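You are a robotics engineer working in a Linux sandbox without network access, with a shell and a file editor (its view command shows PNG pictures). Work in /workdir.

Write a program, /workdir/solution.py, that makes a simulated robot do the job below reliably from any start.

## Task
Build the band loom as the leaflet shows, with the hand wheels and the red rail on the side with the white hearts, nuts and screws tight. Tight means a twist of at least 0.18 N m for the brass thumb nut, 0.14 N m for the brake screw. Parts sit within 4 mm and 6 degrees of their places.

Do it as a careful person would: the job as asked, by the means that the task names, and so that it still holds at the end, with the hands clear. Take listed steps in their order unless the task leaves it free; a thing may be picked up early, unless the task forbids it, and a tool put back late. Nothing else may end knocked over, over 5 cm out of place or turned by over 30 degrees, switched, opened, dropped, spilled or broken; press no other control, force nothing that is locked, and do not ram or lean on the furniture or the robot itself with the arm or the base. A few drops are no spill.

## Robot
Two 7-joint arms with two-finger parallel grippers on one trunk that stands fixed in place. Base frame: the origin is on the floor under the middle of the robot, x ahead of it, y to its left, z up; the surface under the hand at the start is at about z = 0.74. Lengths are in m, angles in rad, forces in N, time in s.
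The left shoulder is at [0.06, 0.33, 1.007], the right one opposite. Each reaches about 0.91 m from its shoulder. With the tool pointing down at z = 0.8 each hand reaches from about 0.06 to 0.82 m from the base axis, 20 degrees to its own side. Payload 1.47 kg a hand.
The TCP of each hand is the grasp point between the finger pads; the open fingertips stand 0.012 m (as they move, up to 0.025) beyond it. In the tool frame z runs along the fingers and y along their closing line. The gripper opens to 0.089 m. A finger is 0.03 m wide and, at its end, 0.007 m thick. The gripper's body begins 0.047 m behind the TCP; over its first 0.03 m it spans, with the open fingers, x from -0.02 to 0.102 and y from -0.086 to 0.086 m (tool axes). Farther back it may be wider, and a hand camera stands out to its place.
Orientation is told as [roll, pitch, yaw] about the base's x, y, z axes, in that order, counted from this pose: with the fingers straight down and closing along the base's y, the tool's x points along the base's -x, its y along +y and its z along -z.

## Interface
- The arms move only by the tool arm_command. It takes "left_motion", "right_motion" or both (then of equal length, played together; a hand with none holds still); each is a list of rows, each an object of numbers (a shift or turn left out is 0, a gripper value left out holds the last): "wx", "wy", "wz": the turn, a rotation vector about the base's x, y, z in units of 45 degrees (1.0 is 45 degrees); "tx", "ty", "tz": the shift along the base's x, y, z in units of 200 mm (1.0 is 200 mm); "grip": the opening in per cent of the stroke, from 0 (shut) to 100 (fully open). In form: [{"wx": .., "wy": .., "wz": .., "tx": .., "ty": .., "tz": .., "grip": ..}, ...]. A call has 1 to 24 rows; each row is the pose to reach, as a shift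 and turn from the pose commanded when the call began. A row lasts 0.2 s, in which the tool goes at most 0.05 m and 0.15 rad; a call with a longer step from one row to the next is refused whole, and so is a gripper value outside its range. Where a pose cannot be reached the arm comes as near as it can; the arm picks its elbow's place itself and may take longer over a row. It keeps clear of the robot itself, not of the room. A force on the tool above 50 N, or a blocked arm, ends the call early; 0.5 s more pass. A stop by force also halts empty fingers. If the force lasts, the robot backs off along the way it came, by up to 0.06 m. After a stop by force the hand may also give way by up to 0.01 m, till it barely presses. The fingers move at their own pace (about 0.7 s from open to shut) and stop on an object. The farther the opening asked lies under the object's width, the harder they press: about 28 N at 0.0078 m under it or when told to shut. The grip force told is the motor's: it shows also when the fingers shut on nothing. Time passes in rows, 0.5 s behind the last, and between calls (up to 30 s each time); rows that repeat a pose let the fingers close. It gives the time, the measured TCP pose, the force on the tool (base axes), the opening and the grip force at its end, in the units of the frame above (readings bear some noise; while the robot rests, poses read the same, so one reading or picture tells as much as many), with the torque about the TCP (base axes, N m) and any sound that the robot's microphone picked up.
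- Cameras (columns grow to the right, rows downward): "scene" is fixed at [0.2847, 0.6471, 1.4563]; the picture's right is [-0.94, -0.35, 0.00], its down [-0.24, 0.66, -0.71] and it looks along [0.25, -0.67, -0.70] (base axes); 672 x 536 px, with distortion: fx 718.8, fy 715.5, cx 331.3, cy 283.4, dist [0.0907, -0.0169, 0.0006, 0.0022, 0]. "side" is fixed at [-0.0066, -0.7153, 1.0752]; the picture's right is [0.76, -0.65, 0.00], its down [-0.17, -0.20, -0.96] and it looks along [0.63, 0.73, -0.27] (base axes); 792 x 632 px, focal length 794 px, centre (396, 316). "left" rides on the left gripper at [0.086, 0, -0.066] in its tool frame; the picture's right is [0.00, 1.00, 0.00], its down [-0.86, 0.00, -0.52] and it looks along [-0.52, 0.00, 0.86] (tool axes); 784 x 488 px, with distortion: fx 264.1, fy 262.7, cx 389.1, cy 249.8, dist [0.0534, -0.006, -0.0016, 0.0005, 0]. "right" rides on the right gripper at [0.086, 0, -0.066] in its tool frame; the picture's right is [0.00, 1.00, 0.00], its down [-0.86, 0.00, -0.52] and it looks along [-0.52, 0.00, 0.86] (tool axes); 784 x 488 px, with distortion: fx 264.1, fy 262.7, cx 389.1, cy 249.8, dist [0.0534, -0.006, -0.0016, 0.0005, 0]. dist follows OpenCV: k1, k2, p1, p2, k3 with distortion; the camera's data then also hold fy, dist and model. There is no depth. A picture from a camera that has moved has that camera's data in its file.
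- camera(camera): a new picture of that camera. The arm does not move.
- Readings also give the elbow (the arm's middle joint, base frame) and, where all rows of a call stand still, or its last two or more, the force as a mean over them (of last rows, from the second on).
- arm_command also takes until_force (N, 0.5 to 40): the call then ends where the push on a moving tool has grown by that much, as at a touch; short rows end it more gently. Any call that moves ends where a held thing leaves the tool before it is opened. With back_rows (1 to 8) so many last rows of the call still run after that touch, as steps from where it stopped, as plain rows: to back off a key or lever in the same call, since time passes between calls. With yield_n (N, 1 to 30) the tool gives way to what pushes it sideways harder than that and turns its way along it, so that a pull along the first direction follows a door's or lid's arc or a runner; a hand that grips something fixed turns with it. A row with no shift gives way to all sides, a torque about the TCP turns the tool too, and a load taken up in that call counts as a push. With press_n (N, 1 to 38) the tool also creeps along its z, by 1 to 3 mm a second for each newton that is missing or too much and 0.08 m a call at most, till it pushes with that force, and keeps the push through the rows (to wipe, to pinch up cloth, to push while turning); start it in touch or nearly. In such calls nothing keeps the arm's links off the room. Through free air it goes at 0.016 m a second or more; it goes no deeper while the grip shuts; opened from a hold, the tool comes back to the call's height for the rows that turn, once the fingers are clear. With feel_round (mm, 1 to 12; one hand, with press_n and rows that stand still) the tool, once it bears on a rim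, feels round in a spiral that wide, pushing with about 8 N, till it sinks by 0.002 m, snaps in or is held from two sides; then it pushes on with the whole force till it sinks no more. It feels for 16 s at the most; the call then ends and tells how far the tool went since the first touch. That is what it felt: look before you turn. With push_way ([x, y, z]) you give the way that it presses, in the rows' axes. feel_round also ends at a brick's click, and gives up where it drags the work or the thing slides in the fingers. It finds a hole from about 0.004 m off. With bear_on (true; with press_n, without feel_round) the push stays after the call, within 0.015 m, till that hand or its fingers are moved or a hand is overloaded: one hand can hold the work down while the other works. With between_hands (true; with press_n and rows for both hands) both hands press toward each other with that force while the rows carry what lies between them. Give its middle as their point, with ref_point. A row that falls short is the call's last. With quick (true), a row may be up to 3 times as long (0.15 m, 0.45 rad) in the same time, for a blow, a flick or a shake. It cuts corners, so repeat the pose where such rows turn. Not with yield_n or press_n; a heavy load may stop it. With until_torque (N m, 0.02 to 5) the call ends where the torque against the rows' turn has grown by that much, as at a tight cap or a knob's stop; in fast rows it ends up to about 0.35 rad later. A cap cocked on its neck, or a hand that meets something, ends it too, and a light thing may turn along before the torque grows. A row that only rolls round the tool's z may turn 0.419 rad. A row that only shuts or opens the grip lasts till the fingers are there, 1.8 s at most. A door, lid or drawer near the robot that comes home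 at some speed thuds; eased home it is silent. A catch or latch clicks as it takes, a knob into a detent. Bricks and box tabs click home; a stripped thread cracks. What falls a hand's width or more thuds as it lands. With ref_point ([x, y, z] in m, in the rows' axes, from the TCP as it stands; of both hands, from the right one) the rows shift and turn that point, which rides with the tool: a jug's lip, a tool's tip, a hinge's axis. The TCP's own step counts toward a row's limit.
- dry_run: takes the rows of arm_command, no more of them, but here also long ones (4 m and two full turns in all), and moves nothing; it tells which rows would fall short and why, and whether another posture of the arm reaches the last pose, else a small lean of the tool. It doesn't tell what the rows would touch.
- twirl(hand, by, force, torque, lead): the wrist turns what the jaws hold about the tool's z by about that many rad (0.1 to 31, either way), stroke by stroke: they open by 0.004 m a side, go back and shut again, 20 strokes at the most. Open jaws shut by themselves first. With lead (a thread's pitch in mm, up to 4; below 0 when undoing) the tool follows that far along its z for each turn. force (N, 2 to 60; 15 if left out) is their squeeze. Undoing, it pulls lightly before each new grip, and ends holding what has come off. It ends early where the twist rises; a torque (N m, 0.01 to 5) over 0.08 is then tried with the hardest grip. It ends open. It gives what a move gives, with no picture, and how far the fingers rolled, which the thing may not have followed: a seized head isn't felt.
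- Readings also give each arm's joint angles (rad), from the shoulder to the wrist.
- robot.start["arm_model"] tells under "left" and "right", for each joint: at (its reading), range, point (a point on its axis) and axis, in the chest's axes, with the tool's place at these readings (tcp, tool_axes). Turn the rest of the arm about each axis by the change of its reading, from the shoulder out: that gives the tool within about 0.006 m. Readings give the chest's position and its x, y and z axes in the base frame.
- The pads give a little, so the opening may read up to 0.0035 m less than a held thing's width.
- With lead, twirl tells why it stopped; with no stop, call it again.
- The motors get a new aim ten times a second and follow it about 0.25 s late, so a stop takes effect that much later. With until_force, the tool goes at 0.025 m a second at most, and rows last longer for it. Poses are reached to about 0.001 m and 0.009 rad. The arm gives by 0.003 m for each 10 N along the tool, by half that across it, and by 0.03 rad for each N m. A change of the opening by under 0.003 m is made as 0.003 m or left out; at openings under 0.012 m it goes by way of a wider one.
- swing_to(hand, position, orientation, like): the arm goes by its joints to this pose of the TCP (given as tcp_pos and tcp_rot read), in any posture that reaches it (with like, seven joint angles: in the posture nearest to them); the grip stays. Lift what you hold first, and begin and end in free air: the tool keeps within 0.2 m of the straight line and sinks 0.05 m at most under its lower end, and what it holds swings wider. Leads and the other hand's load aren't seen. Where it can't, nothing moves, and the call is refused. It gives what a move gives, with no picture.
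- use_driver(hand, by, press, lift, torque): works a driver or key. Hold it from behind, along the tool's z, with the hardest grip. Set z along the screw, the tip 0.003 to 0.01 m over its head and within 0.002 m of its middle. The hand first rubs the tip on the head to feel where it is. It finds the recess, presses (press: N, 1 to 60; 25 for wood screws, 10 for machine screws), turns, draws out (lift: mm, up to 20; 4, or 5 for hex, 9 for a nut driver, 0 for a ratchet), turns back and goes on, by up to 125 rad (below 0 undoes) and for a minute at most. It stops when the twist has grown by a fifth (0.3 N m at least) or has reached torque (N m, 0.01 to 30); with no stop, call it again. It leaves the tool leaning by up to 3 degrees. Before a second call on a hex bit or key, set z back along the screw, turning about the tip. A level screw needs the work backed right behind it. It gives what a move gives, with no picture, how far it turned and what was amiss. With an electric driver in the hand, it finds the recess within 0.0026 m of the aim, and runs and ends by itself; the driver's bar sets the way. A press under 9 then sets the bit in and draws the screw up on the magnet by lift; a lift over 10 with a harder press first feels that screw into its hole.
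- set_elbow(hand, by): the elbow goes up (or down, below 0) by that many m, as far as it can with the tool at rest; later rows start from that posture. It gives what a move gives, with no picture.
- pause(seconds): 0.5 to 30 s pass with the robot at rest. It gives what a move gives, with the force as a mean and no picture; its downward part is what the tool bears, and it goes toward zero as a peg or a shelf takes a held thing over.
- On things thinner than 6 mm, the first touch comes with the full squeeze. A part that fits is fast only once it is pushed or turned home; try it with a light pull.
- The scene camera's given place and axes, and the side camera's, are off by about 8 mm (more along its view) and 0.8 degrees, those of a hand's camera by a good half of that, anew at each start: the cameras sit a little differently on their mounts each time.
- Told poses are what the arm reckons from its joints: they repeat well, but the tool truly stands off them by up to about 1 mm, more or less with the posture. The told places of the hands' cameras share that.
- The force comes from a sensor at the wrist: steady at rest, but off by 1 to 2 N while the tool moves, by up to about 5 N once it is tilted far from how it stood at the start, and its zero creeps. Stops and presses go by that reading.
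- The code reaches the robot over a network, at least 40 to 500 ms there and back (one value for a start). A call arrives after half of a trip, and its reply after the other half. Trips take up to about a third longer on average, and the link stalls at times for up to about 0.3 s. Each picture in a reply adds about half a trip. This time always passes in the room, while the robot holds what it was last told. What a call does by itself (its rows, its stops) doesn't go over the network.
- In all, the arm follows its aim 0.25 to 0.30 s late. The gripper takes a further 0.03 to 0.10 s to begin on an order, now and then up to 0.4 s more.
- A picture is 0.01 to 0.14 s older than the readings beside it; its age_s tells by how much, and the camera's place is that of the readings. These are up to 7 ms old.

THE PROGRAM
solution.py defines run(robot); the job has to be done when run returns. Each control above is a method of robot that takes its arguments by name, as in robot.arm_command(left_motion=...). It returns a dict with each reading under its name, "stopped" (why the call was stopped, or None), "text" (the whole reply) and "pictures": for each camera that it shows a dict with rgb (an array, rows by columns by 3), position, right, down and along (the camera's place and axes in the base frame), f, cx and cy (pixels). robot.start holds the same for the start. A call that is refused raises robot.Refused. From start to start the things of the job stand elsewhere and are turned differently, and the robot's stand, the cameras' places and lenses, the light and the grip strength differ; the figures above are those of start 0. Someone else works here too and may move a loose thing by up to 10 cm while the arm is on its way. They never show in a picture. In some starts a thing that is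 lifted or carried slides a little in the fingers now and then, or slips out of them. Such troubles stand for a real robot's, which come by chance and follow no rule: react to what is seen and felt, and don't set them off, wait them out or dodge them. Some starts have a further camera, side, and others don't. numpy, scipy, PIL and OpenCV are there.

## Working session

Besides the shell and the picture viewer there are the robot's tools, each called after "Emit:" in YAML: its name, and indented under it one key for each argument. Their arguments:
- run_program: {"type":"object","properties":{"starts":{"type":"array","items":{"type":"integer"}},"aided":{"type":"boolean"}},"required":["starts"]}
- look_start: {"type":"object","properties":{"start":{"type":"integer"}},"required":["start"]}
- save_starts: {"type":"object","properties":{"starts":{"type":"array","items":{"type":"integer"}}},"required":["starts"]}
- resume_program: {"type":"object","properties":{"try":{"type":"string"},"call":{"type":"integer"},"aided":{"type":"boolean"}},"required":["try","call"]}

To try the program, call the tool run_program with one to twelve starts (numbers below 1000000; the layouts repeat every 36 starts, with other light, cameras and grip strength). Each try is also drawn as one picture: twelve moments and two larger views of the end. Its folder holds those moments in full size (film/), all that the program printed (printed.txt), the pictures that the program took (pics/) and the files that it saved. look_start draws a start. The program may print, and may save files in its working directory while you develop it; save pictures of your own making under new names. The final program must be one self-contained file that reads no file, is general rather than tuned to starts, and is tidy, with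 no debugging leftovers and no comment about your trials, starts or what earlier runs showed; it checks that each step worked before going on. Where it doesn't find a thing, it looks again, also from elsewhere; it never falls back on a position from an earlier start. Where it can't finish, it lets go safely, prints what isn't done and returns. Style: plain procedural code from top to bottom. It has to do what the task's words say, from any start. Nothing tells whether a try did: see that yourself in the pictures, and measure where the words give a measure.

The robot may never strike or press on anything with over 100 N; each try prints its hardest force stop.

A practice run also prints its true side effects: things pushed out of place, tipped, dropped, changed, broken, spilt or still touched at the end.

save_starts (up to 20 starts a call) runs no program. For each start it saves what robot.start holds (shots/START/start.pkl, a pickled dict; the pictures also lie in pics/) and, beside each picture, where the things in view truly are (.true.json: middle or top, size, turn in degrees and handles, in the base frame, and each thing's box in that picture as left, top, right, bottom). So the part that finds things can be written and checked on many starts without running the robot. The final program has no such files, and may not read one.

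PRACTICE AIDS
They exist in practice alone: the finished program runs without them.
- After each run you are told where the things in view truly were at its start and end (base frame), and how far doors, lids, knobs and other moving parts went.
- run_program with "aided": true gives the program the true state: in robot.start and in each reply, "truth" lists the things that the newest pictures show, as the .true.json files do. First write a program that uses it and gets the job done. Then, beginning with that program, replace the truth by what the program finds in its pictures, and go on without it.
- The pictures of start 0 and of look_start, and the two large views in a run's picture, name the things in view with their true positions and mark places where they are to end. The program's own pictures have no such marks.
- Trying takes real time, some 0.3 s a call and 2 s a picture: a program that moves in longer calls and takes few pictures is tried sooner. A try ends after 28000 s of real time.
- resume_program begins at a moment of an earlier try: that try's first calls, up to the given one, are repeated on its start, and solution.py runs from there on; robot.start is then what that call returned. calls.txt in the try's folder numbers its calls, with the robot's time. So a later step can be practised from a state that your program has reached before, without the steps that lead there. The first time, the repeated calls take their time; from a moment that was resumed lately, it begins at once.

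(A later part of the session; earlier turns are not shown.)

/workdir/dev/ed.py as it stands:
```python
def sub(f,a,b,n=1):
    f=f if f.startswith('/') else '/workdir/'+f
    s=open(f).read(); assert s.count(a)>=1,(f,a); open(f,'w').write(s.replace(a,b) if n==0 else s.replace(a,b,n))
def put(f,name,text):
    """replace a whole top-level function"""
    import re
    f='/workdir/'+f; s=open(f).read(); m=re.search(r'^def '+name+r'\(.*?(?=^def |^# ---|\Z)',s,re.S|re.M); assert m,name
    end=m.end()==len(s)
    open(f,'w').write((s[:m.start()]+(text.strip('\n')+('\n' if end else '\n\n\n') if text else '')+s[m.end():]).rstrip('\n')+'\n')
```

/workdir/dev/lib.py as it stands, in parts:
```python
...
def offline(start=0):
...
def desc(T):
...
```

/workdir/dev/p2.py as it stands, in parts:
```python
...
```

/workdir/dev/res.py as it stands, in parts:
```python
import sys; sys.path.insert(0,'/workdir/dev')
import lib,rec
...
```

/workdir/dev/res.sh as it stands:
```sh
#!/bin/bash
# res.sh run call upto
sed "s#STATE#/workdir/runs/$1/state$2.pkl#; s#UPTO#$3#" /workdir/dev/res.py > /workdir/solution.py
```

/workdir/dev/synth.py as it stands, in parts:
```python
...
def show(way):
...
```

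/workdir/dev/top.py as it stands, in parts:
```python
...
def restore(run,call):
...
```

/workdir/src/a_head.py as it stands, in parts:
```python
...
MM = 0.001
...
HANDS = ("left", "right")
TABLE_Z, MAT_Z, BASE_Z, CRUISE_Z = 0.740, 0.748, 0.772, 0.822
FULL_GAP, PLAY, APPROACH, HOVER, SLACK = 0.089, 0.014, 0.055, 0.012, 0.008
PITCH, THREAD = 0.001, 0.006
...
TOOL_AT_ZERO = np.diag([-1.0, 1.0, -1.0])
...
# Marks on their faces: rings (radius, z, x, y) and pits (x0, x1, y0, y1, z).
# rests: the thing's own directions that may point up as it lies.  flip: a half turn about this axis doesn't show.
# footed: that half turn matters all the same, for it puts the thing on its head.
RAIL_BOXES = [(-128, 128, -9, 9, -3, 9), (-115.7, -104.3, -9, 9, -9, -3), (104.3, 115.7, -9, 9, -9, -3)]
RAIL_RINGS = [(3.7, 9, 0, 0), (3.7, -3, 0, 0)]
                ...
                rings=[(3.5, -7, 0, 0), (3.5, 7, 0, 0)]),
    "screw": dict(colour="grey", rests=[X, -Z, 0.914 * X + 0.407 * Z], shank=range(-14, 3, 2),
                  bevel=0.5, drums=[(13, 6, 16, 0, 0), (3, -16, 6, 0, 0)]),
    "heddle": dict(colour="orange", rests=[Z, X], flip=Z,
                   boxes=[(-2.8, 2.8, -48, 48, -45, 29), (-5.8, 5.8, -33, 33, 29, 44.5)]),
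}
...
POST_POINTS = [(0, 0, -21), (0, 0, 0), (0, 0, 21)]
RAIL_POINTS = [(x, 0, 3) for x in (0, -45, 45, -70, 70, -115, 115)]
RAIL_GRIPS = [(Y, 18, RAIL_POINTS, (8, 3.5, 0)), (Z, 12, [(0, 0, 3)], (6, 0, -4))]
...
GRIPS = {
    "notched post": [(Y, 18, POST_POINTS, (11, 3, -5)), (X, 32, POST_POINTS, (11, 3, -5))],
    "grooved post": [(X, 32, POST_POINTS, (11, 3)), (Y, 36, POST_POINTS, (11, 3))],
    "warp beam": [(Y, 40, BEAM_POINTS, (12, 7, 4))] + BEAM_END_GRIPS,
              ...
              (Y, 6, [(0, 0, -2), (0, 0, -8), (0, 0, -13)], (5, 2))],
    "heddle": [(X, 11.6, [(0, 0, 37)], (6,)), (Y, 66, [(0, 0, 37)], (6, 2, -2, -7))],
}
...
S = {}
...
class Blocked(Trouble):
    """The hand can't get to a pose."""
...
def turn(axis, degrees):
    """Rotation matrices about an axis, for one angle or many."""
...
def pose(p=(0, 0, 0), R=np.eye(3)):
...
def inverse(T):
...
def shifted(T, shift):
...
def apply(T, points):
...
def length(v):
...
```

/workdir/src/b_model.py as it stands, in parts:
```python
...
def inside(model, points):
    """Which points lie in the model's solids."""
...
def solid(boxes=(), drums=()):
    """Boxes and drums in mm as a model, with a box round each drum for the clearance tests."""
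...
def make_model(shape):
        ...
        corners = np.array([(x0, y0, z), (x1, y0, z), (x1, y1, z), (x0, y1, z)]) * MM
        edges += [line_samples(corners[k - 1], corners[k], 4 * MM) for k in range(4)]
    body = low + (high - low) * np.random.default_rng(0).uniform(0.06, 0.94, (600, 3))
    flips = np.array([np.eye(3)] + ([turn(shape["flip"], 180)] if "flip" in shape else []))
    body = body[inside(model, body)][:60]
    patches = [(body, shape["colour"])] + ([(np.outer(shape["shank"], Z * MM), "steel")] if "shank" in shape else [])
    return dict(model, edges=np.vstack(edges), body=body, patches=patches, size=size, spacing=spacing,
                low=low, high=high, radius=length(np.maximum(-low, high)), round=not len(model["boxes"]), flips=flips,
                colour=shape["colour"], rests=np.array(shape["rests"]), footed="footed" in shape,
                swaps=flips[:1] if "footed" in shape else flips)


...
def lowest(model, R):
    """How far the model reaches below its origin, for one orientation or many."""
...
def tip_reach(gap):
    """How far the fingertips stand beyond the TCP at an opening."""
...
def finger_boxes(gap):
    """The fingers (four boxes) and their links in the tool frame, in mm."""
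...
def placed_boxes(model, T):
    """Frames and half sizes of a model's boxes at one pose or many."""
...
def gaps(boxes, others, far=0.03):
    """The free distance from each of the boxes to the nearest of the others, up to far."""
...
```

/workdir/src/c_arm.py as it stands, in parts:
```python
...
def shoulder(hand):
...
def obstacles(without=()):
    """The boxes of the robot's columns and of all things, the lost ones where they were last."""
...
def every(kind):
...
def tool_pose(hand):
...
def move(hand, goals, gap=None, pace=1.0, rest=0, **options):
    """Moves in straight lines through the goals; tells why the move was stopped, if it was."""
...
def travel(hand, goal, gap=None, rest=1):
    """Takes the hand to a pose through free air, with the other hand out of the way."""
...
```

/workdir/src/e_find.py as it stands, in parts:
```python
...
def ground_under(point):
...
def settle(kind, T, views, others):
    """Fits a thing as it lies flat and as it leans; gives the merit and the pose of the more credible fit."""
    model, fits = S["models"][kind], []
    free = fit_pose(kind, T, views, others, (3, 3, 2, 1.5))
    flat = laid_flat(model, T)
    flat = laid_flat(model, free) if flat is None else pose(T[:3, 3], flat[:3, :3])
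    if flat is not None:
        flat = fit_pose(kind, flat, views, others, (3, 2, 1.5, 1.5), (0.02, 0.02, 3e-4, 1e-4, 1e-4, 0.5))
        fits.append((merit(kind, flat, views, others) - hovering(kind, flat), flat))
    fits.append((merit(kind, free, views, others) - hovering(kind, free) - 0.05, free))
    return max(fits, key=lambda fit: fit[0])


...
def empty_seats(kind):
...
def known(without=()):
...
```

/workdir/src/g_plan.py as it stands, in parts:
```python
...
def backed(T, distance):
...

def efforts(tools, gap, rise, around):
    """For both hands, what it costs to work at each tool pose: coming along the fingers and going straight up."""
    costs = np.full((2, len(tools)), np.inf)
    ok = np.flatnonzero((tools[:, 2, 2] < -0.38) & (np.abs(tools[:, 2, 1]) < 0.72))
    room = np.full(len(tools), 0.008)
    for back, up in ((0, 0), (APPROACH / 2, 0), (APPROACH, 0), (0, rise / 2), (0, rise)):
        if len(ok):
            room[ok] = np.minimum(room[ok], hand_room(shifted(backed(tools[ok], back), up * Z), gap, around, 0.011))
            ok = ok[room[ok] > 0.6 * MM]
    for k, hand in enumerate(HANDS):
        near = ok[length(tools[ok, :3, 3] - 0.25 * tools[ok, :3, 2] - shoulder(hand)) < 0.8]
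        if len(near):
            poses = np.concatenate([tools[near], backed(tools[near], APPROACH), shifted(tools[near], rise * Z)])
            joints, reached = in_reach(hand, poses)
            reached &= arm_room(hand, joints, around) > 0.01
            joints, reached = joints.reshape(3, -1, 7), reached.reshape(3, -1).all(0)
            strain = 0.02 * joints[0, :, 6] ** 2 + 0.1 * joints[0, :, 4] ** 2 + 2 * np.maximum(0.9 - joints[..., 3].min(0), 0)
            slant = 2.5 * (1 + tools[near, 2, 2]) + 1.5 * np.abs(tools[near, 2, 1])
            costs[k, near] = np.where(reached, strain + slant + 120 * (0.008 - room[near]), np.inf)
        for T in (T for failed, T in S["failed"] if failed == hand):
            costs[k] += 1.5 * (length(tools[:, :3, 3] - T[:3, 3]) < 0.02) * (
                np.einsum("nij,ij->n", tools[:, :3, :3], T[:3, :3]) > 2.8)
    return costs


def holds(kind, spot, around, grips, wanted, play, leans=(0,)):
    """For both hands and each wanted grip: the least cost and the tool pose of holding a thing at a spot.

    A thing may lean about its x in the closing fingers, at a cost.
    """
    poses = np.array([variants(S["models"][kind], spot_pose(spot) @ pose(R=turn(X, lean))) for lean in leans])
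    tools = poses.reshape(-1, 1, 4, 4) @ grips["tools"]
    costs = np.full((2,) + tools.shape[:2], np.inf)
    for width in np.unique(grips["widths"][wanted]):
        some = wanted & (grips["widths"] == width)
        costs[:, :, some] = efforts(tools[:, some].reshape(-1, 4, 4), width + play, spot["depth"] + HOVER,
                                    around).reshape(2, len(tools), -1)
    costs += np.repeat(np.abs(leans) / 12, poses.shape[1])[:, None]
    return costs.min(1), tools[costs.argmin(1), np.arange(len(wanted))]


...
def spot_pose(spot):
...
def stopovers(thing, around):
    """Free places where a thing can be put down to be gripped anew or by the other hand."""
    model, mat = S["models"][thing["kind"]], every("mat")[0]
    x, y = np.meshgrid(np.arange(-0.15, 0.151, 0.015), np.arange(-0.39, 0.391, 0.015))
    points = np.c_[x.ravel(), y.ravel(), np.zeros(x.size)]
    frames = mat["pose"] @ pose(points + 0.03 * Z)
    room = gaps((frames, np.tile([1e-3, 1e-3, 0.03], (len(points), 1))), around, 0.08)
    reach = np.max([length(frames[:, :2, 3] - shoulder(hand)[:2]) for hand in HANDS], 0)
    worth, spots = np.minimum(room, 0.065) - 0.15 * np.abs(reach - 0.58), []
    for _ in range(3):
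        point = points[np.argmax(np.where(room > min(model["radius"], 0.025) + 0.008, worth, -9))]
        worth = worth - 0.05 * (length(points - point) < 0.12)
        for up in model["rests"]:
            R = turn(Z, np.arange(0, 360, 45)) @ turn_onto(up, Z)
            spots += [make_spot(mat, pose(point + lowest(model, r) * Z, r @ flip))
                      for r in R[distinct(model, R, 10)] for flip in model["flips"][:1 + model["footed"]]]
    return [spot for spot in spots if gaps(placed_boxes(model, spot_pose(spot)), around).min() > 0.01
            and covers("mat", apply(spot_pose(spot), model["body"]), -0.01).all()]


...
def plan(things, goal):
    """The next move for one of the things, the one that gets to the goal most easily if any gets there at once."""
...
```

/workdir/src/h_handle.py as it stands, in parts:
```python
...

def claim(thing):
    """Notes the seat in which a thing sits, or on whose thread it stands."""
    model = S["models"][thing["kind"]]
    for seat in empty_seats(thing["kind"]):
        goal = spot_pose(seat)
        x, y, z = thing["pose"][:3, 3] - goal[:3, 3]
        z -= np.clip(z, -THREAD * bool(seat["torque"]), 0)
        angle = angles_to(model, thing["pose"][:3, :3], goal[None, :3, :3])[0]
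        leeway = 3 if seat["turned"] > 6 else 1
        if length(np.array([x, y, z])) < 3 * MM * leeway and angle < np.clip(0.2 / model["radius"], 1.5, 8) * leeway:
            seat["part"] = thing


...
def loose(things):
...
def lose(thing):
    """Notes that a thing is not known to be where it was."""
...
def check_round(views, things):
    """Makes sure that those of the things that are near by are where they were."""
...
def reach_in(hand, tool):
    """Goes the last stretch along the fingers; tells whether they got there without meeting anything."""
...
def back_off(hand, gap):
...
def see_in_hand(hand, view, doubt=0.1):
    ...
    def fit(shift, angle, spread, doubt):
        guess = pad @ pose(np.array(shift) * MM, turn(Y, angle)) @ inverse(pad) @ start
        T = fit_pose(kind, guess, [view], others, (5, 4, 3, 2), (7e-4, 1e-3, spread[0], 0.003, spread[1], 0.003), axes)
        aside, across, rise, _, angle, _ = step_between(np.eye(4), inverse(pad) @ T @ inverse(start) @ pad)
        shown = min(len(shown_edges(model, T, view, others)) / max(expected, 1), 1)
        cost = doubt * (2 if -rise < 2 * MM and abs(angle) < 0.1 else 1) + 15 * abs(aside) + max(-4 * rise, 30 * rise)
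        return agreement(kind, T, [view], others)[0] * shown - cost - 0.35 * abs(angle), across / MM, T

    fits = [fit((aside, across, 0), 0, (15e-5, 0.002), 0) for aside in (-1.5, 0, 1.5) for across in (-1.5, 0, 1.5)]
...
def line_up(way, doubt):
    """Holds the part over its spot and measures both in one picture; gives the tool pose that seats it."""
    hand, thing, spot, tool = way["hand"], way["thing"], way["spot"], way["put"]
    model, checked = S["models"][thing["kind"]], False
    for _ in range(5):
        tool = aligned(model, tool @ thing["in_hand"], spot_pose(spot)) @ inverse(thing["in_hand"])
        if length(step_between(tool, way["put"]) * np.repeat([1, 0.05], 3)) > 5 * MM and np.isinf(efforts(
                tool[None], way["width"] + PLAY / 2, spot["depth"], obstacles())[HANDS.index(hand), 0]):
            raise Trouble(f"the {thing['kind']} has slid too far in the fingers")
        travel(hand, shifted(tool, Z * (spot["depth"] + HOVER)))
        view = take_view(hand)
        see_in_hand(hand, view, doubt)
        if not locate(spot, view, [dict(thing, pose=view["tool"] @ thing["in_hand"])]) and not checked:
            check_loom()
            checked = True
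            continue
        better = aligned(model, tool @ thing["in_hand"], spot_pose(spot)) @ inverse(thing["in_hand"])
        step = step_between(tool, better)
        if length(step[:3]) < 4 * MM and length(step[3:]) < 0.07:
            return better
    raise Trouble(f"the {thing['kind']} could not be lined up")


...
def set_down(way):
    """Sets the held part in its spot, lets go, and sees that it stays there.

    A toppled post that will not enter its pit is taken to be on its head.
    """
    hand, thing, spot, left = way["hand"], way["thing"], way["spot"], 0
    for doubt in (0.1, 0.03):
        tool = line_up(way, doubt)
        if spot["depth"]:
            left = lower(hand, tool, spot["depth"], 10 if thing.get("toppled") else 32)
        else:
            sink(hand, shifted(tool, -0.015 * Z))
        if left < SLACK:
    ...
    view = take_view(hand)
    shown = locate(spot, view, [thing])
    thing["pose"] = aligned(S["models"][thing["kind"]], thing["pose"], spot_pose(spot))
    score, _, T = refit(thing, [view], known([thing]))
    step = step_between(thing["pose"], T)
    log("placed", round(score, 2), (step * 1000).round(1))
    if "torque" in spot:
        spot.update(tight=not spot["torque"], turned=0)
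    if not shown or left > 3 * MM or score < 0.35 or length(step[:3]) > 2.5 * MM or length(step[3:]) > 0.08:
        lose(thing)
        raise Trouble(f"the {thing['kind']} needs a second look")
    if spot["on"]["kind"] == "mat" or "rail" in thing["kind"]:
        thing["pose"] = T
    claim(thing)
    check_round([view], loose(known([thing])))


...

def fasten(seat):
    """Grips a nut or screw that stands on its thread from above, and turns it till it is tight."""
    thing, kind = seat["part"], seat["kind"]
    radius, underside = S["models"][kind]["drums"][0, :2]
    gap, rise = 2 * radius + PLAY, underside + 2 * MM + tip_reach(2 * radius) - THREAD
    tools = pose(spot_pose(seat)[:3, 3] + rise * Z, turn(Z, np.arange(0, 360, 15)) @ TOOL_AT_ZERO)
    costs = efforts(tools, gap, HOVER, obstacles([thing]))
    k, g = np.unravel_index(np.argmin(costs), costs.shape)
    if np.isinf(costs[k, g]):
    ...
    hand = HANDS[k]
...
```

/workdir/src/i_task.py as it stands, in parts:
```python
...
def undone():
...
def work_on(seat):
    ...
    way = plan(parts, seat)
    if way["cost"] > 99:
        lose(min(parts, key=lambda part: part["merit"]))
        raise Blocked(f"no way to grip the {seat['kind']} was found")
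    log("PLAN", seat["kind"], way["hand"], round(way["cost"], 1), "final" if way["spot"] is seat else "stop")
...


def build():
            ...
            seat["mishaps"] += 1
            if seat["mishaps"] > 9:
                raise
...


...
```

```bash
cd /workdir && cat > /tmp/e1.py <<'EOF'
import sys; sys.path.insert(0,'/workdir/dev')
from ed import *
sub('src/a_head.py','''# rests: the thing's own directions that may point up as it lies.  flip: a half turn about this axis doesn't show.
# footed: that half turn matters all the same, for it puts the thing on its head.
''','''# rests: the thing's own directions that may point up as it lies.  poises: more of them, in which it isn't steady.
# flip: a half turn about this axis doesn't show.  footed: it matters all the same, for it puts the thing on its head.
''')
sub('src/a_head.py','rests=[X, -Z, 0.914 * X + 0.407 * Z], shank','rests=[X, -Z], poises=[0.881 * X + 0.473 * Z], shank')
sub('src/a_head.py','''rests=[Z, X], flip=Z,
                   boxes=[(-2.8, 2.8, -48, 48, -45, 29), (-5.8, 5.8, -33, 33, 29, 44.5)]),''','''rests=[X], poises=[Z], flip=Z,
                   boxes=[(-2.8, 2.8, -48, 48, -45, 29), (-5.8, 5.8, -33.7, 33.7, 29, 44.5)]),''')
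sub('src/a_head.py','[(X, 11.6, [(0, 0, 37)], (6,)), (Y, 66, [(0, 0, 37)]','[(X, 12, [(0, 0, 37)], (6,)), (Y, 68, [(0, 0, 37)]')
sub('src/a_head.py','''(X, 32, POST_POINTS, (11, 3, -5))],
    "grooved post": [(X, 32, POST_POINTS, (11, 3)), (Y, 36, POST_POINTS, (11, 3))],''','''(X, 32, POST_POINTS, (11, 3, -5)), POST_END_GRIP],
    "grooved post": [(X, 32, POST_POINTS, (11, 3)), (Y, 36, POST_POINTS, (11, 3)), POST_END_GRIP],''')
sub('src/a_head.py','''RAIL_POINTS = ''','''POST_END_GRIP = (Z, 68, [(0, 0, 0)], (5, -3))
RAIL_POINTS = ''')
sub('src/b_model.py','''colour=shape["colour"], rests=np.array(shape["rests"]), footed="footed" in shape,
                swaps''','''colour=shape["colour"], rests=np.array(shape["rests"] + shape.get("poises", [])), steady=shape["rests"],
                footed="footed" in shape, swaps''')
sub('src/g_plan.py','for up in model["rests"]:','for up in model["steady"]:')
sub('src/g_plan.py','''def efforts(tools, gap, rise, around):
    """For both hands, what it costs to work at each tool pose: coming along the fingers and going straight up."""
    costs = np.full((2, len(tools)), np.inf)
    ok = np.flatnonzero((tools[:, 2, 2] < -0.38) & (np.abs(tools[:, 2, 1]) < 0.72))
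''','''def efforts(tools, width, play, rise, around):
    """For both hands, what it costs to work at each tool pose: coming along the fingers, closing, and going straight up."""
    costs, gap = np.full((2, len(tools)), np.inf), width + play
    ok = np.flatnonzero((tools[:, 2, 2] < -0.38) & (np.abs(tools[:, 2, 1]) < 0.72))
''')
sub('src/g_plan.py','''            ok = ok[room[ok] > 0.6 * MM]
''','''            ok = ok[room[ok] > 0.6 * MM]
    ok = ok[gaps(placed_boxes(solid(finger_boxes(width)[:2]), tools[ok]), around, 1 * MM).min(1) > 0]
''')
sub('src/g_plan.py','width + play, spot["depth"] + HOVER,','width, play, spot["depth"] + HOVER,')
sub('src/h_handle.py','tool[None], way["width"] + PLAY / 2, spot','tool[None], way["width"], PLAY / 2, spot')
sub('src/h_handle.py','costs = efforts(tools, gap, HOVER, obstacles([thing]))','costs = efforts(tools, 2 * radius, PLAY, HOVER, obstacles([thing]))')
sub('src/h_handle.py','- cost - 0.35 * abs(angle), across','- cost, across')
sub('src/h_handle.py','''+ max(-4 * rise, 30 * rise)
''','''+ max(-4 * rise, 30 * rise)
        cost += (0.35 + (9 if model["round"] else 3) * doubt) * abs(angle)
''')
sub('src/e_find.py','hovering(kind, flat)','hovering(kind, flat, others)')
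sub('src/e_find.py','hovering(kind, free)','hovering(kind, free, others)')
put('src/e_find.py','hovering','''
def hovering(kind, T, others):
    """What speaks against a pose that touches no surface, or sinks into one or into a thing, unless it is at a seat."""
    if any(length(spot_pose(seat)[:2, 3] - T[:2, 3]) < 4 * MM for seat in empty_seats(kind)):
        return 0
    model, below = S["models"][kind], [level for level in (TABLE_Z, MAT_Z, BASE_Z) if level <= ground_under(T[:3, 3]) + 0.009]
    height = T[2, 3] - lowest(model, T[:3, :3]) - np.array(below)
    buried = [inside(S["models"][other["kind"]], apply(inverse(other["pose"]) @ T, model["patches"][-1][0])).mean()
              for other in others if T[2, 2] < 0.95]
    return (np.clip(20 * (height - 2 * MM), 0, 0.12) + np.clip(25 * (-height - 1 * MM), 0, 0.5)).min() + 0.3 * sum(buried)
''')
EOF
python3 /tmp/e1.py && grep -n "hovering\|efforts(" dev/*.py | head; ls runs/021_start187 runs/021_start203 runs/021_start204 runs/021_start185| grep state | tr '\n' ' '; cat dev/res.py; grep -n "checkpoint" runs/021_start20[34]/log.txt runs/021_start18[57]/log.txt | grep "screw\|heddle" | cut -c1-100
```

```text
dev/tight.py:11:        costs = efforts(tools, gap, HOVER, obstacles([thing]))
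state1064.pkl state132.pkl state149.pkl state169.pkl state190.pkl state205.pkl state221.pkl state240.pkl state255.pkl state294.pkl state338.pkl state358.pkl state385.pkl state395.pkl state421.pkl state433.pkl state449.pkl state460.pkl state470.pkl state492.pkl state509.pkl state521.pkl state534.pkl state56.pkl state630.pkl state78.pkl state797.pkl state94.pkl state940.pkl state946.pkl state105.pkl state111.pkl state117.pkl state123.pkl state129.pkl state135.pkl state141.pkl state147.pkl state153.pkl state159.pkl state56.pkl state74.pkl state90.pkl state109.pkl state124.pkl state143.pkl state161.pkl state177.pkl state192.pkl state210.pkl state225.pkl state252.pkl state269.pkl state294.pkl state308.pkl state318.pkl state334.pkl state344.pkl state361.pkl state384.pkl state394.pkl state426.pkl state460.pkl state491.pkl state524.pkl state555.pkl state586.pkl state600.pkl state614.pkl state62.pkl state628.pkl state79.pkl state94.pkl state1015.pkl state1028.pkl state1043.pkl state1053.pkl state1060.pkl state1077.pkl state1091.pkl state110.pkl state136.pkl state155.pkl state180.pkl state199.pkl state214.pkl state230.pkl state252.pkl state276.pkl state299.pkl state316.pkl state358.pkl state368.pkl state383.pkl state395.pkl state404.pkl state420.pkl state433.pkl state599.pkl state78.pkl state784.pkl state94.pkl state960.pkl state975.pkl state998.pkl import sys; sys.path.insert(0,'/workdir/dev')
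import lib,rec
from lib import *
def main(robot):
    rec.restore(robot,'STATE')
    for t in known():
        if t['kind']=='grooved post' and loose([t]): tell_foot(t)
    S['seats']=S['seats'][:UPTO]
    try: build()
    except Trouble as e: print('gave up',e)
    clear_hands(); print('undone',[s['kind'] for s in undone()])
def run(robot): rec.guarded(main,robot)
runs/021_start203/log.txt:515:[2229  971] === checkpoint 344 screw 275MB cpu 156
runs/021_start203/log.txt:537:[2276 1010] === checkpoint 361 screw 275MB cpu 164
runs/021_start203/log.txt:572:[2338 1057] === checkpoint 384 screw 275MB cpu 167
runs/021_start203/log.txt:593:[2637 1220] === checkpoint 394 screw 275MB cpu 168
runs/021_start203/log.txt:630:[2710 1288] === checkpoint 426 screw 275MB cpu 183
runs/021_start203/log.txt:670:[2785 1360] === checkpoint 460 screw 275MB cpu 198
runs/021_start203/log.txt:707:[2852 1423] === checkpoint 491 screw 275MB cpu 212
runs/021_start203/log.txt:746:[2929 1492] === checkpoint 524 screw 275MB cpu 226
runs/021_start203/log.txt:782:[2997 1554] === checkpoint 555 screw 275MB cpu 239
runs/021_start203/log.txt:818:[3065 1617] === checkpoint 586 screw 275MB cpu 252
runs/021_start203/log.txt:837:[3101 1648] === checkpoint 600 screw 275MB cpu 261
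runs/021_start203/log.txt:856:[3164 1698] === checkpoint 614 screw 275MB cpu 285
runs/021_start203/log.txt:875:[3224 1744] === checkpoint 628 screw 275MB cpu 309
runs/021_start204/log.txt:577:[2409 1181] === checkpoint 395 screw 302MB cpu 148
runs/021_start204/log.txt:591:[2441 1207] === checkpoint 404 screw 302MB cpu 158
runs/021_start204/log.txt:612:[2493 1250] === checkpoint 420 screw 302MB cpu 167
runs/021_start204/log.txt:630:[2526 1286] === checkpoint 433 screw 302MB cpu 173
runs/021_start204/log.txt:879:[2982 1557] === checkpoint 599 screw 302MB cpu 181
runs/021_start204/log.txt:1144:[3518 1841] === checkpoint 784 screw 302MB cpu 188
runs/021_start204/log.txt:1404:[4006 2118] === checkpoint 960 screw 302MB cpu 206
runs/021_start204/log.txt:1424:[4067 2164] === checkpoint 975 screw 302MB cpu 225
runs/021_start204/log.txt:1454:[4133 2220] === checkpoint 998 screw 302MB cpu 233
runs/021_start204/log.txt:1476:[4186 2264] === checkpoint 1015 screw 302MB cpu 241
runs/021_start204/log.txt:1494:[4215 2296] === checkpoint 1028 screw 302MB cpu 245
runs/021_start204/log.txt:1519:[4261 2329] === checkpoint 1043 screw 302MB cpu 248
runs/021_start204/log.txt:1540:[4561 2488] === checkpoint 1053 screw 302MB cpu 248
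runs/021_start204/log.txt:1550:[4581 2509] === checkpoint 1060 screw 302MB cpu 252
runs/021_start204/log.txt:1577:[4646 2556] === checkpoint 1077 screw 302MB cpu 267
runs/021_start204/log.txt:1602:[4971 2735] === checkpoint 1091 heddle 302MB cpu 267
runs/021_start185/log.txt:636:[2491 1278] === checkpoint 433 screw 273MB cpu 144
runs/021_start185/log.txt:662:[2550 1318] === checkpoint 449 screw 273MB cpu 153
runs/021_start185/log.txt:684:[2864 1494] === checkpoint 460 screw 273MB cpu 154
runs/021_start185/log.txt:699:[2896 1522] === checkpoint 470 screw 273MB cpu 162
runs/021_start185/log.txt:728:[2963 1576] === checkpoint 492 screw 273MB cpu 170
runs/021_start185/log.txt:755:[3016 1618] === checkpoint 509 screw 273MB cpu 172
runs/021_start185/log.txt:778:[3318 1791] === checkpoint 521 heddle 273MB cpu 173
runs/021_start185/log.txt:796:[3351 1817] === checkpoint 534 heddle 273MB cpu 175
runs/021_start185/log.txt:900:[3589 2048] === checkpoint 630 heddle 276MB cpu 213
runs/021_start185/log.txt:1071:[4027 2490] === checkpoint 797 heddle 321MB cpu 299
runs/021_start185/log.txt:1218:[4415 2868] === checkpoint 940 heddle 332MB cpu 393
runs/021_start185/log.txt:1227:[4426 2878] === checkpoint 946 heddle 332MB cpu 395
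runs/021_start185/log.txt:1349:[4764 3196] === checkpoint 1064 heddle 332MB cpu 485
```

```bash
cd /workdir && (timeout 560 python3 dev/p2.py 021_start187 105 021_start203 394 021_start185 521 > /tmp/o1.txt 2>&1 &) ; timeout 560 python3 dev/p2.py 021_start204 395 021_start204 960 021_start204 1053; sleep 5; cat /tmp/o1.txt
```

```text
screw {np.float64(6.0): (276, np.float64(0.27)), np.float64(11.8): (19, np.float64(0.3)), np.float64(26.0): (720, np.float64(0.3))}
   5.5 left stop grip [0.0, 30.0, 11.0] w12 take [0.0, 15.0, 45.0] put [-0.0, 15.0, 90.0] [239.7, -220.1, 761.0] yaw 149.7 tilt 90.0 4s
   3.8 left final grip [19.0, 0.0, 22.0] w26 take [-0.0, 30.0, -0.0] put [-0.0, -60.0, -105.0] [339.8, 189.1, 838.0] yaw 179.6 tilt 0.0 3s
screw {np.float64(6.0): (276, np.float64(0.27)), np.float64(11.8): (19, np.float64(0.3)), np.float64(26.0): (720, np.float64(0.3))}
   10.9 left stop grip [20.0, 0.0, -23.0] w6 take [0.0, -30.0, -105.0] put [-28.0, 57.0, -159.0] [239.9, 214.9, 761.0] yaw 149.7 tilt 90.0 13s
   6.2 right stop grip [0.0, 30.0, 11.0] w12 take [0.0, 15.0, -45.0] put [-0.0, -0.0, 90.0] [419.8, -130.1, 761.0] yaw 149.7 tilt 90.0 3s
   4.2 left final grip [-19.0, 0.0, 22.0] w26 take [-0.0, -30.0, -0.0] put [0.0, 60.0, 75.0] [341.2, 188.8, 838.0] yaw 179.4 tilt 0.0 5s
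screw {np.float64(6.0): (276, np.float64(0.27)), np.float64(11.8): (19, np.float64(0.3)), np.float64(26.0): (720, np.float64(0.3))}
   inf left final grip [0.0, 0.0, -6.0] w26 take [-0.0, -90.0, -117.0] put [180.0, -0.0, 180.0] [338.1, -32.1, 838.0] yaw 179.6 tilt 0.0 3s
notched post {np.float64(18.0): (424, np.float64(0.25)), np.float64(32.0): (426, np.float64(0.25)), np.float64(68.0): (96, np.float64(0.25))}
   inf left final grip [0.0, 0.0, -35.0] w18 take [90.0, -0.0, -94.0] put [-180.0, 0.0, -90.0] [491.8, 139.3, 790.0] yaw 89.9 tilt 0.0 0s
screw {np.float64(6.0): (276, np.float64(0.27)), np.float64(11.8): (19, np.float64(0.3)), np.float64(26.0): (720, np.float64(0.3))}
   7.0 right stop grip [-20.0, 0.0, 21.0] w26 take [15.0, 0.0, -168.0] put [0.0, -0.0, 90.0] [441.0, 105.0, 761.0] yaw -122.4 tilt 90.0 10s
   3.5 left final grip [-17.0, 0.0, 28.0] w26 take [0.0, 45.0, -90.0] put [0.0, -45.0, -105.0] [542.5, 140.5, 837.8] yaw -0.0 tilt 0.1 5s
heddle {np.float64(12.0): (28, np.float64(0.47)), np.float64(68.0): (42, np.float64(0.47))}
   3.3 right final grip [-10.0, 0.0, 55.0] w68 take [0.0, -30.0, -90.0] put [0.0, -30.0, 90.0] [660.2, 130.3, 817.0] yaw 89.7 tilt 0.0 0s
```

```bash
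cd /workdir && python3 dev/top.py 021_start187 105 021_start204 1053
```

```text
(no output)
```

View /workdir/pics/a.png

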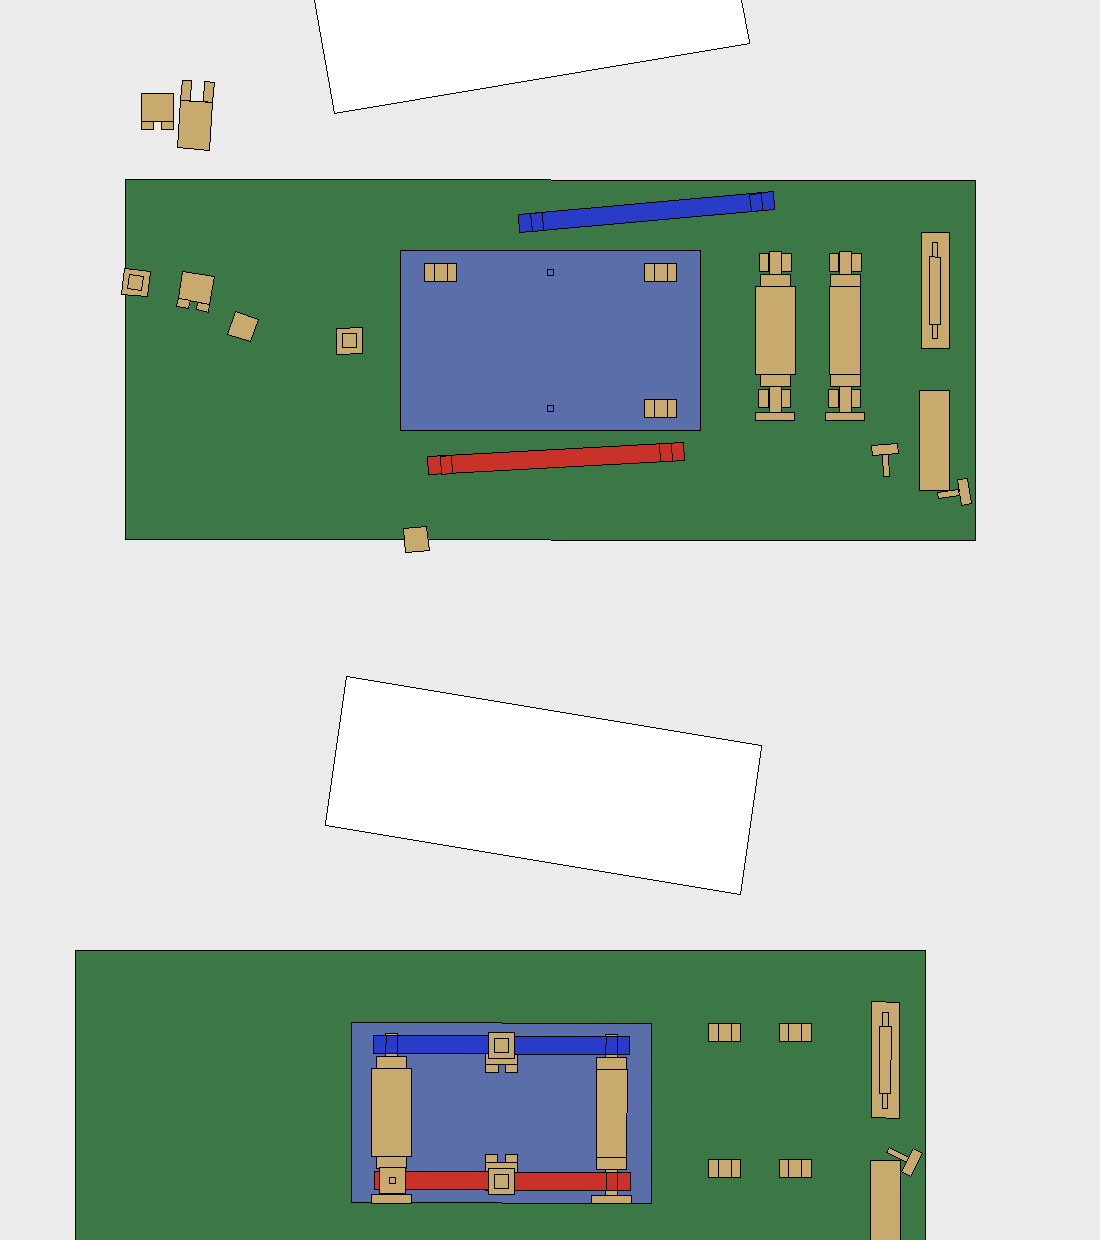

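```bash
cd /workdir && cat > /tmp/e2.py <<'EOF'
import sys; sys.path.insert(0,'/workdir/dev')
from ed import *
s=open('/workdir/src/g_plan.py').read().rstrip('\n')+'''


def way_out(thing):
    """For a part with no room for a grip: a hand, a pose of its shut fingers on the part's top, and a shift into the open."""
    model, T, around = S["models"][thing["kind"]], thing["pose"], obstacles([thing])
    bottom, middle = T[2, 3] - lowest(model, T[:3, :3]), apply(T, model["body"].mean(0))
    tall = around[0][:, 2, 3] + (np.abs(around[0][:, 2, :3]) * around[1]).sum(1) > bottom + 4 * MM
    shifts = turn(Z, np.arange(0, 360, 15)) @ X * DRAG
    shares = np.array([0, 0.1, 0.25, 0.5, 0.75, 1])[:, None, None]
    room = gaps(placed_boxes(model, shifted(T, shares * shifts)), (around[0][tall], around[1][tall])).min(2)
    reach = np.min([length((middle + shifts - shoulder(hand))[:, :2]) for hand in HANDS], 0)
    worth = room[-1] + room[2] - 0.2 * np.abs(reach - 0.45)
    worth[(room.min(0) < min(room[0, 0], 0) - 1 * MM) | [ground_under(middle + shift) > bottom + 4 * MM for shift in shifts]] = -9
    columns = np.vstack([middle, apply(T, model["body"][:24])])[:, None] + np.outer(np.arange(0.04, 0, -0.5 * MM), Z)
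    tops = np.array([column[np.argmax(inside(model, apply(inverse(T), column)))] for column in columns])
    tops = tops[tops[:, 2] > tops[0, 2] - 2 * MM]
    R = (turn(Z, np.arange(0, 360, 30))[:, None] @ turn(X, [0, -20, 20]) @ TOOL_AT_ZERO).reshape(-1, 3, 3)
    tools = pose(tops[:, None] + (tip_reach(0) * -R[:, :, 2] + 7 * MM * np.abs(R[:, 2:, 1]) * Z), R).reshape(-1, 4, 4)
    start = efforts(tools, 0, 0, HOVER, around) + 30 * np.repeat(length((tops - middle)[:, :2]), len(R))
    for shift in shifts[np.argsort(-worth)][:min(6, np.sum(worth > -9))]:
        costs = start + efforts(shifted(tools, shift / 2), 0, 0, HOVER, around) + efforts(shifted(tools, shift), 0, 0, HOVER, around)
        k, g = np.unravel_index(np.argmin(costs), costs.shape)
        if np.isfinite(costs[k, g]):
            return HANDS[k], tools[g], shift
    raise Blocked(f"there is no room to grip the {thing['kind']}")
'''
open('/workdir/src/g_plan.py','w').write(s)
sub('src/a_head.py','FULL_GAP, PLAY, APPROACH, HOVER, SLACK = 0.089, 0.014, 0.055, 0.012, 0.008','FULL_GAP, PLAY, APPROACH, HOVER, SLACK, DRAG = 0.089, 0.014, 0.055, 0.012, 0.008, 0.04')
sub('src/h_handle.py','''def fasten(seat):''','''def drag_free(thing):
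    """Draws a part that can't be gripped where it lies into the open, under the shut fingertips."""
    lose(thing)
    hand, tool, shift = way_out(dict(thing, pose=thing["last"]))
    travel(hand, backed(tool, APPROACH), 0)
    reach_in(hand, backed(tool, -3 * MM))
    move(hand, tool_pose(hand), rest=4, press_n=5)
    move(hand, shifted(tool_pose(hand), shift), pace=0.05, press_n=5)
    back_off(hand, 0)
    S["failed"].append((hand, tool))


def fasten(seat):''')
open('/workdir/dev/wo.py','w').write('''import sys; sys.path.insert(0,'/workdir/dev')
from top import *
offline()
for run,call in zip(sys.argv[1::2],sys.argv[2::2]):
    restore(run,call); seat=undone()[0]; thing=loose(every(seat['kind']))[0]
    t=time.time(); hand,tool,shift=way_out(thing); print(desc(thing['pose']),hand,desc(tool),shift.round(3),time.time()-t)
    thing['pose']=shifted(thing['pose'],shift); print(show(plan([thing],seat)))
''')
EOF
python3 /tmp/e2.py && python3 dev/wo.py 021_start187 105 021_start204 1053 021_start203 394 020_start149 $(ls runs/020_start149 | grep state | sed 's/state//; s/.pkl//' | sort -n | tail -1)
```

```text
[784.9, 384.2, 749.1] yaw 86.0 tilt 90.0 left [758.0, 378.7, 782.4] yaw 60.0 tilt 180.0 [-0.028 -0.028  0.   ] 0.4270014762878418
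5.3 left stop grip [0.0, 22.0, -0.0] w68 take [-0.0, 0.0, 86.0] put [0.0, 0.0, 180.0]
[362.5, -322.2, 760.8] yaw -116.3 tilt 90.0 right [358.0, -335.1, 797.9] yaw -0.0 tilt 180.0 [ 0.02  -0.035  0.   ] 0.5781822204589844
3.6 right final grip [-15.0, 0.0, 26.0] w26 take [0.0, 45.0, -117.0] put [0.0, -45.0, 105.0]
[559.4, -357.0, 761.1] yaw -168.2 tilt 90.0 right [571.8, -357.4, 797.8] yaw 60.0 tilt 180.0 [-0.   -0.04  0.  ] 0.41152238845825195
5.2 right stop grip [0.0, 30.0, 11.0] w12 take [-0.0, -15.0, 102.0] put [0.0, 0.0, -0.0]
[498.7, 179.5, 757.0] yaw -94.5 tilt 180.0 left [497.5, 172.6, 784.1] yaw -150.0 tilt 180.0 [0.02  0.035 0.   ] 0.6894567012786865
17.4 right stop grip [-115.0, 0.0, -22.0] w18 take [0.0, 0.0, -94.0] put [-45.0, -0.0, 180.0]
```

```bash
cd /workdir && cat > /tmp/e3.py <<'EOF'
import sys; sys.path.insert(0,'/workdir/dev')
from ed import *
sub('src/g_plan.py','''    worth[(room.min(0) < min(room[0, 0], 0) - 1 * MM) | [ground_under(middle + shift) > bottom + 4 * MM for shift in shifts]] = -9
''','''    worth[room.min(0) < np.clip(room[0, 0] - 1 * MM, -7 * MM, -1 * MM)] = -9
    worth[[abs(ground_under(middle + shift) - bottom + 3 * MM) > 8 * MM for shift in shifts]] = -9
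''')
sub('src/i_task.py','''    if way["cost"] > 99:
        lose(min(parts, key=lambda part: part["merit"]))
        raise''','''    if way["cost"] > 99 or way["thing"].get("doubts", 0) > 4:
        part = way["thing"] if way["cost"] < 99 else min(parts, key=lambda part: (part.get("doubts", 0), part["merit"]))
        lose(part)
        if part.get("doubts"):
            drag_free(part)
        raise''')
sub('src/h_handle.py','''    lose(thing)
    hand, tool, shift = way_out(dict(thing, pose=thing["last"]))
''','''    thing["doubts"] = 1
    hand, tool, shift = way_out(thing)
''')
sub('src/g_plan.py','''"""For a part with no room for a grip: a hand, a pose of its shut fingers on the part's top, and a shift into the open."""
    model, T, around = S["models"][thing["kind"]], thing["pose"], obstacles([thing])''','''"""For a part with no room for a grip: a hand, a pose of its shut fingers on the part's top, and a shift into the open."""
    model, T, around = S["models"][thing["kind"]], thing["last"], obstacles([thing])''')
sub('src/i_task.py','if seat["mishaps"] > 9:','if seat["mishaps"] > 14:')
sub('src/h_handle.py','''    if not shown or left > 3 * MM or''','''    unsteady = spot["on"]["kind"] == "mat" and thing["kind"] == "screw"
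    if not shown or unsteady or left > 3 * MM or''')
sub('dev/wo.py','t=time.time(); hand','thing["last"]=thing["pose"]; t=time.time(); hand')
EOF
python3 /tmp/e3.py && bash dev/res.sh 021_start187 105 4; grep -n "checkpoint" runs/021_start187/log.txt | head -5; head -3 runs/021_start187/calls.txt; sed -n '104,107p' runs/021_start187/calls.txt
```

```text
57:[ 717  143] === checkpoint 56 notched post 273MB cpu 109
108:[ 770  180] === checkpoint 74 notched post 273MB cpu 111
132:[ 812  213] === checkpoint 90 notched post 273MB cpu 113
155:[ 848  240] === checkpoint 105 notched post 273MB cpu 115
164:[ 860  252] === checkpoint 111 notched post 273MB cpu 116
1 1.1 s arm_command
2 2.1 s arm_command
3 5.9 s swing_to
104 240.2 s arm_command
105 240.3 s camera
106 244.0 s arm_command
107 244.1 s camera
```

```bash
cd /workdir && cat > /tmp/e4.py <<'EOF'
import sys; sys.path.insert(0,'/workdir/dev')
from ed import *
sub('src/h_handle.py','''    unsteady = spot["on"]["kind"] == "mat" and thing["kind"] == "screw"
    if not shown or unsteady or left > 3 * MM or''','''    if not shown or left > 3 * MM or''')
sub('src/h_handle.py','''    claim(thing)
    check_round([view], loose(known([thing])))
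''','''    claim(thing)
    if spot["on"]["kind"] == "mat" and (thing["kind"] == "screw" or "take" not in way):
        lose(thing)
    check_round([view], loose(known([thing])))
''')
sub('src/h_handle.py','''    A toppled post that will not enter its pit is taken to be on its head.
''','''    A toppled post that will not enter its pit is taken to be on its head.  A screw may roll or tip on the mat,
    and a part that is put aside may have sat askew in the fingers, so these have to be found anew.
''')
EOF
python3 /tmp/e4.py && bash dev/res.sh 021_start187 105 4
```

```text
(no output)
```

Emit:
resume_program:
  try: "021_start187"
  call: 105
  aided: true

```text
start 187: the program ran to its end; ended at 387 s after 63 calls; force stops 0; side effects: none; picture: runs/022_start187/film.png
truly, at the start (base frame, m): notched post middle [0.747, 0.152, 0.774], turned -100.0 degrees; notched post middle [0.541, 0.429, 0.782], turned 74.0 degrees; notched post middle [0.785, 0.384, 0.749], turned -94.0 degrees; notched post middle [0.714, 0.322, 0.782], turned -141.0 degrees; grooved post middle [0.608, 0.384, 0.782], turned -100.0 degrees; wooden washer middle [0.361, 0.164, 0.752], turned 122.0 degrees; grooved post middle [0.788, 0.423, 0.774], turned -90.0 degrees; wooden washer middle [0.573, 0.337, 0.752], turned -109.0 degrees; warp beam middle [0.562, -0.195, 0.77], turned -90.0 degrees; cloth beam middle [0.562, -0.265, 0.77], turned -90.0 degrees; brake rail middle [0.442, 0.024, 0.757], turned 93.0 degrees; plain rail middle [0.688, -0.066, 0.757], turned -85.0 degrees; rigid heddle middle [0.61, -0.355, 0.796], turned -90.0 degrees; brass thumb nut middle [0.559, 0.231, 0.755], turned 46.0 degrees; brass thumb nut middle [0.617, 0.444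, 0.755], turned -79.0 degrees; brake screw middle [0.406, -0.374, 0.761], turned 88.0 degrees
truly, at the end (base frame, m): notched post middle [0.628, 0.139, 0.79], turned -90.0 degrees; notched post middle [0.628, -0.08, 0.79], turned 90.0 degrees; notched post middle [0.492, 0.14, 0.79], turned -90.0 degrees; notched post middle [0.492, -0.08, 0.79], turned 90.0 degrees; grooved post middle [0.608, 0.384, 0.782], turned -100.0 degrees; wooden washer middle [0.361, 0.164, 0.752], turned 122.0 degrees; grooved post middle [0.788, 0.423, 0.774], turned -90.0 degrees; wooden washer middle [0.573, 0.337, 0.752], turned -109.0 degrees; warp beam middle [0.562, -0.195, 0.77], turned -90.0 degrees; cloth beam middle [0.562, -0.265, 0.77], turned -90.0 degrees; brake rail middle [0.442, 0.024, 0.757], turned 93.0 degrees; plain rail middle [0.688, -0.066, 0.757], turned -85.0 degrees; rigid heddle middle [0.61, -0.355, 0.796], turned -90.0 degrees; brass thumb nut middle [0.559, 0.231, 0.755], turned 46.0 degrees; brass thumb nut middle [0.617, 0.444, 0.755], turned -79.0 degrees; brake screw middle [0.408, -0.374, 0.761], turned 12.0 degrees
undone []
```

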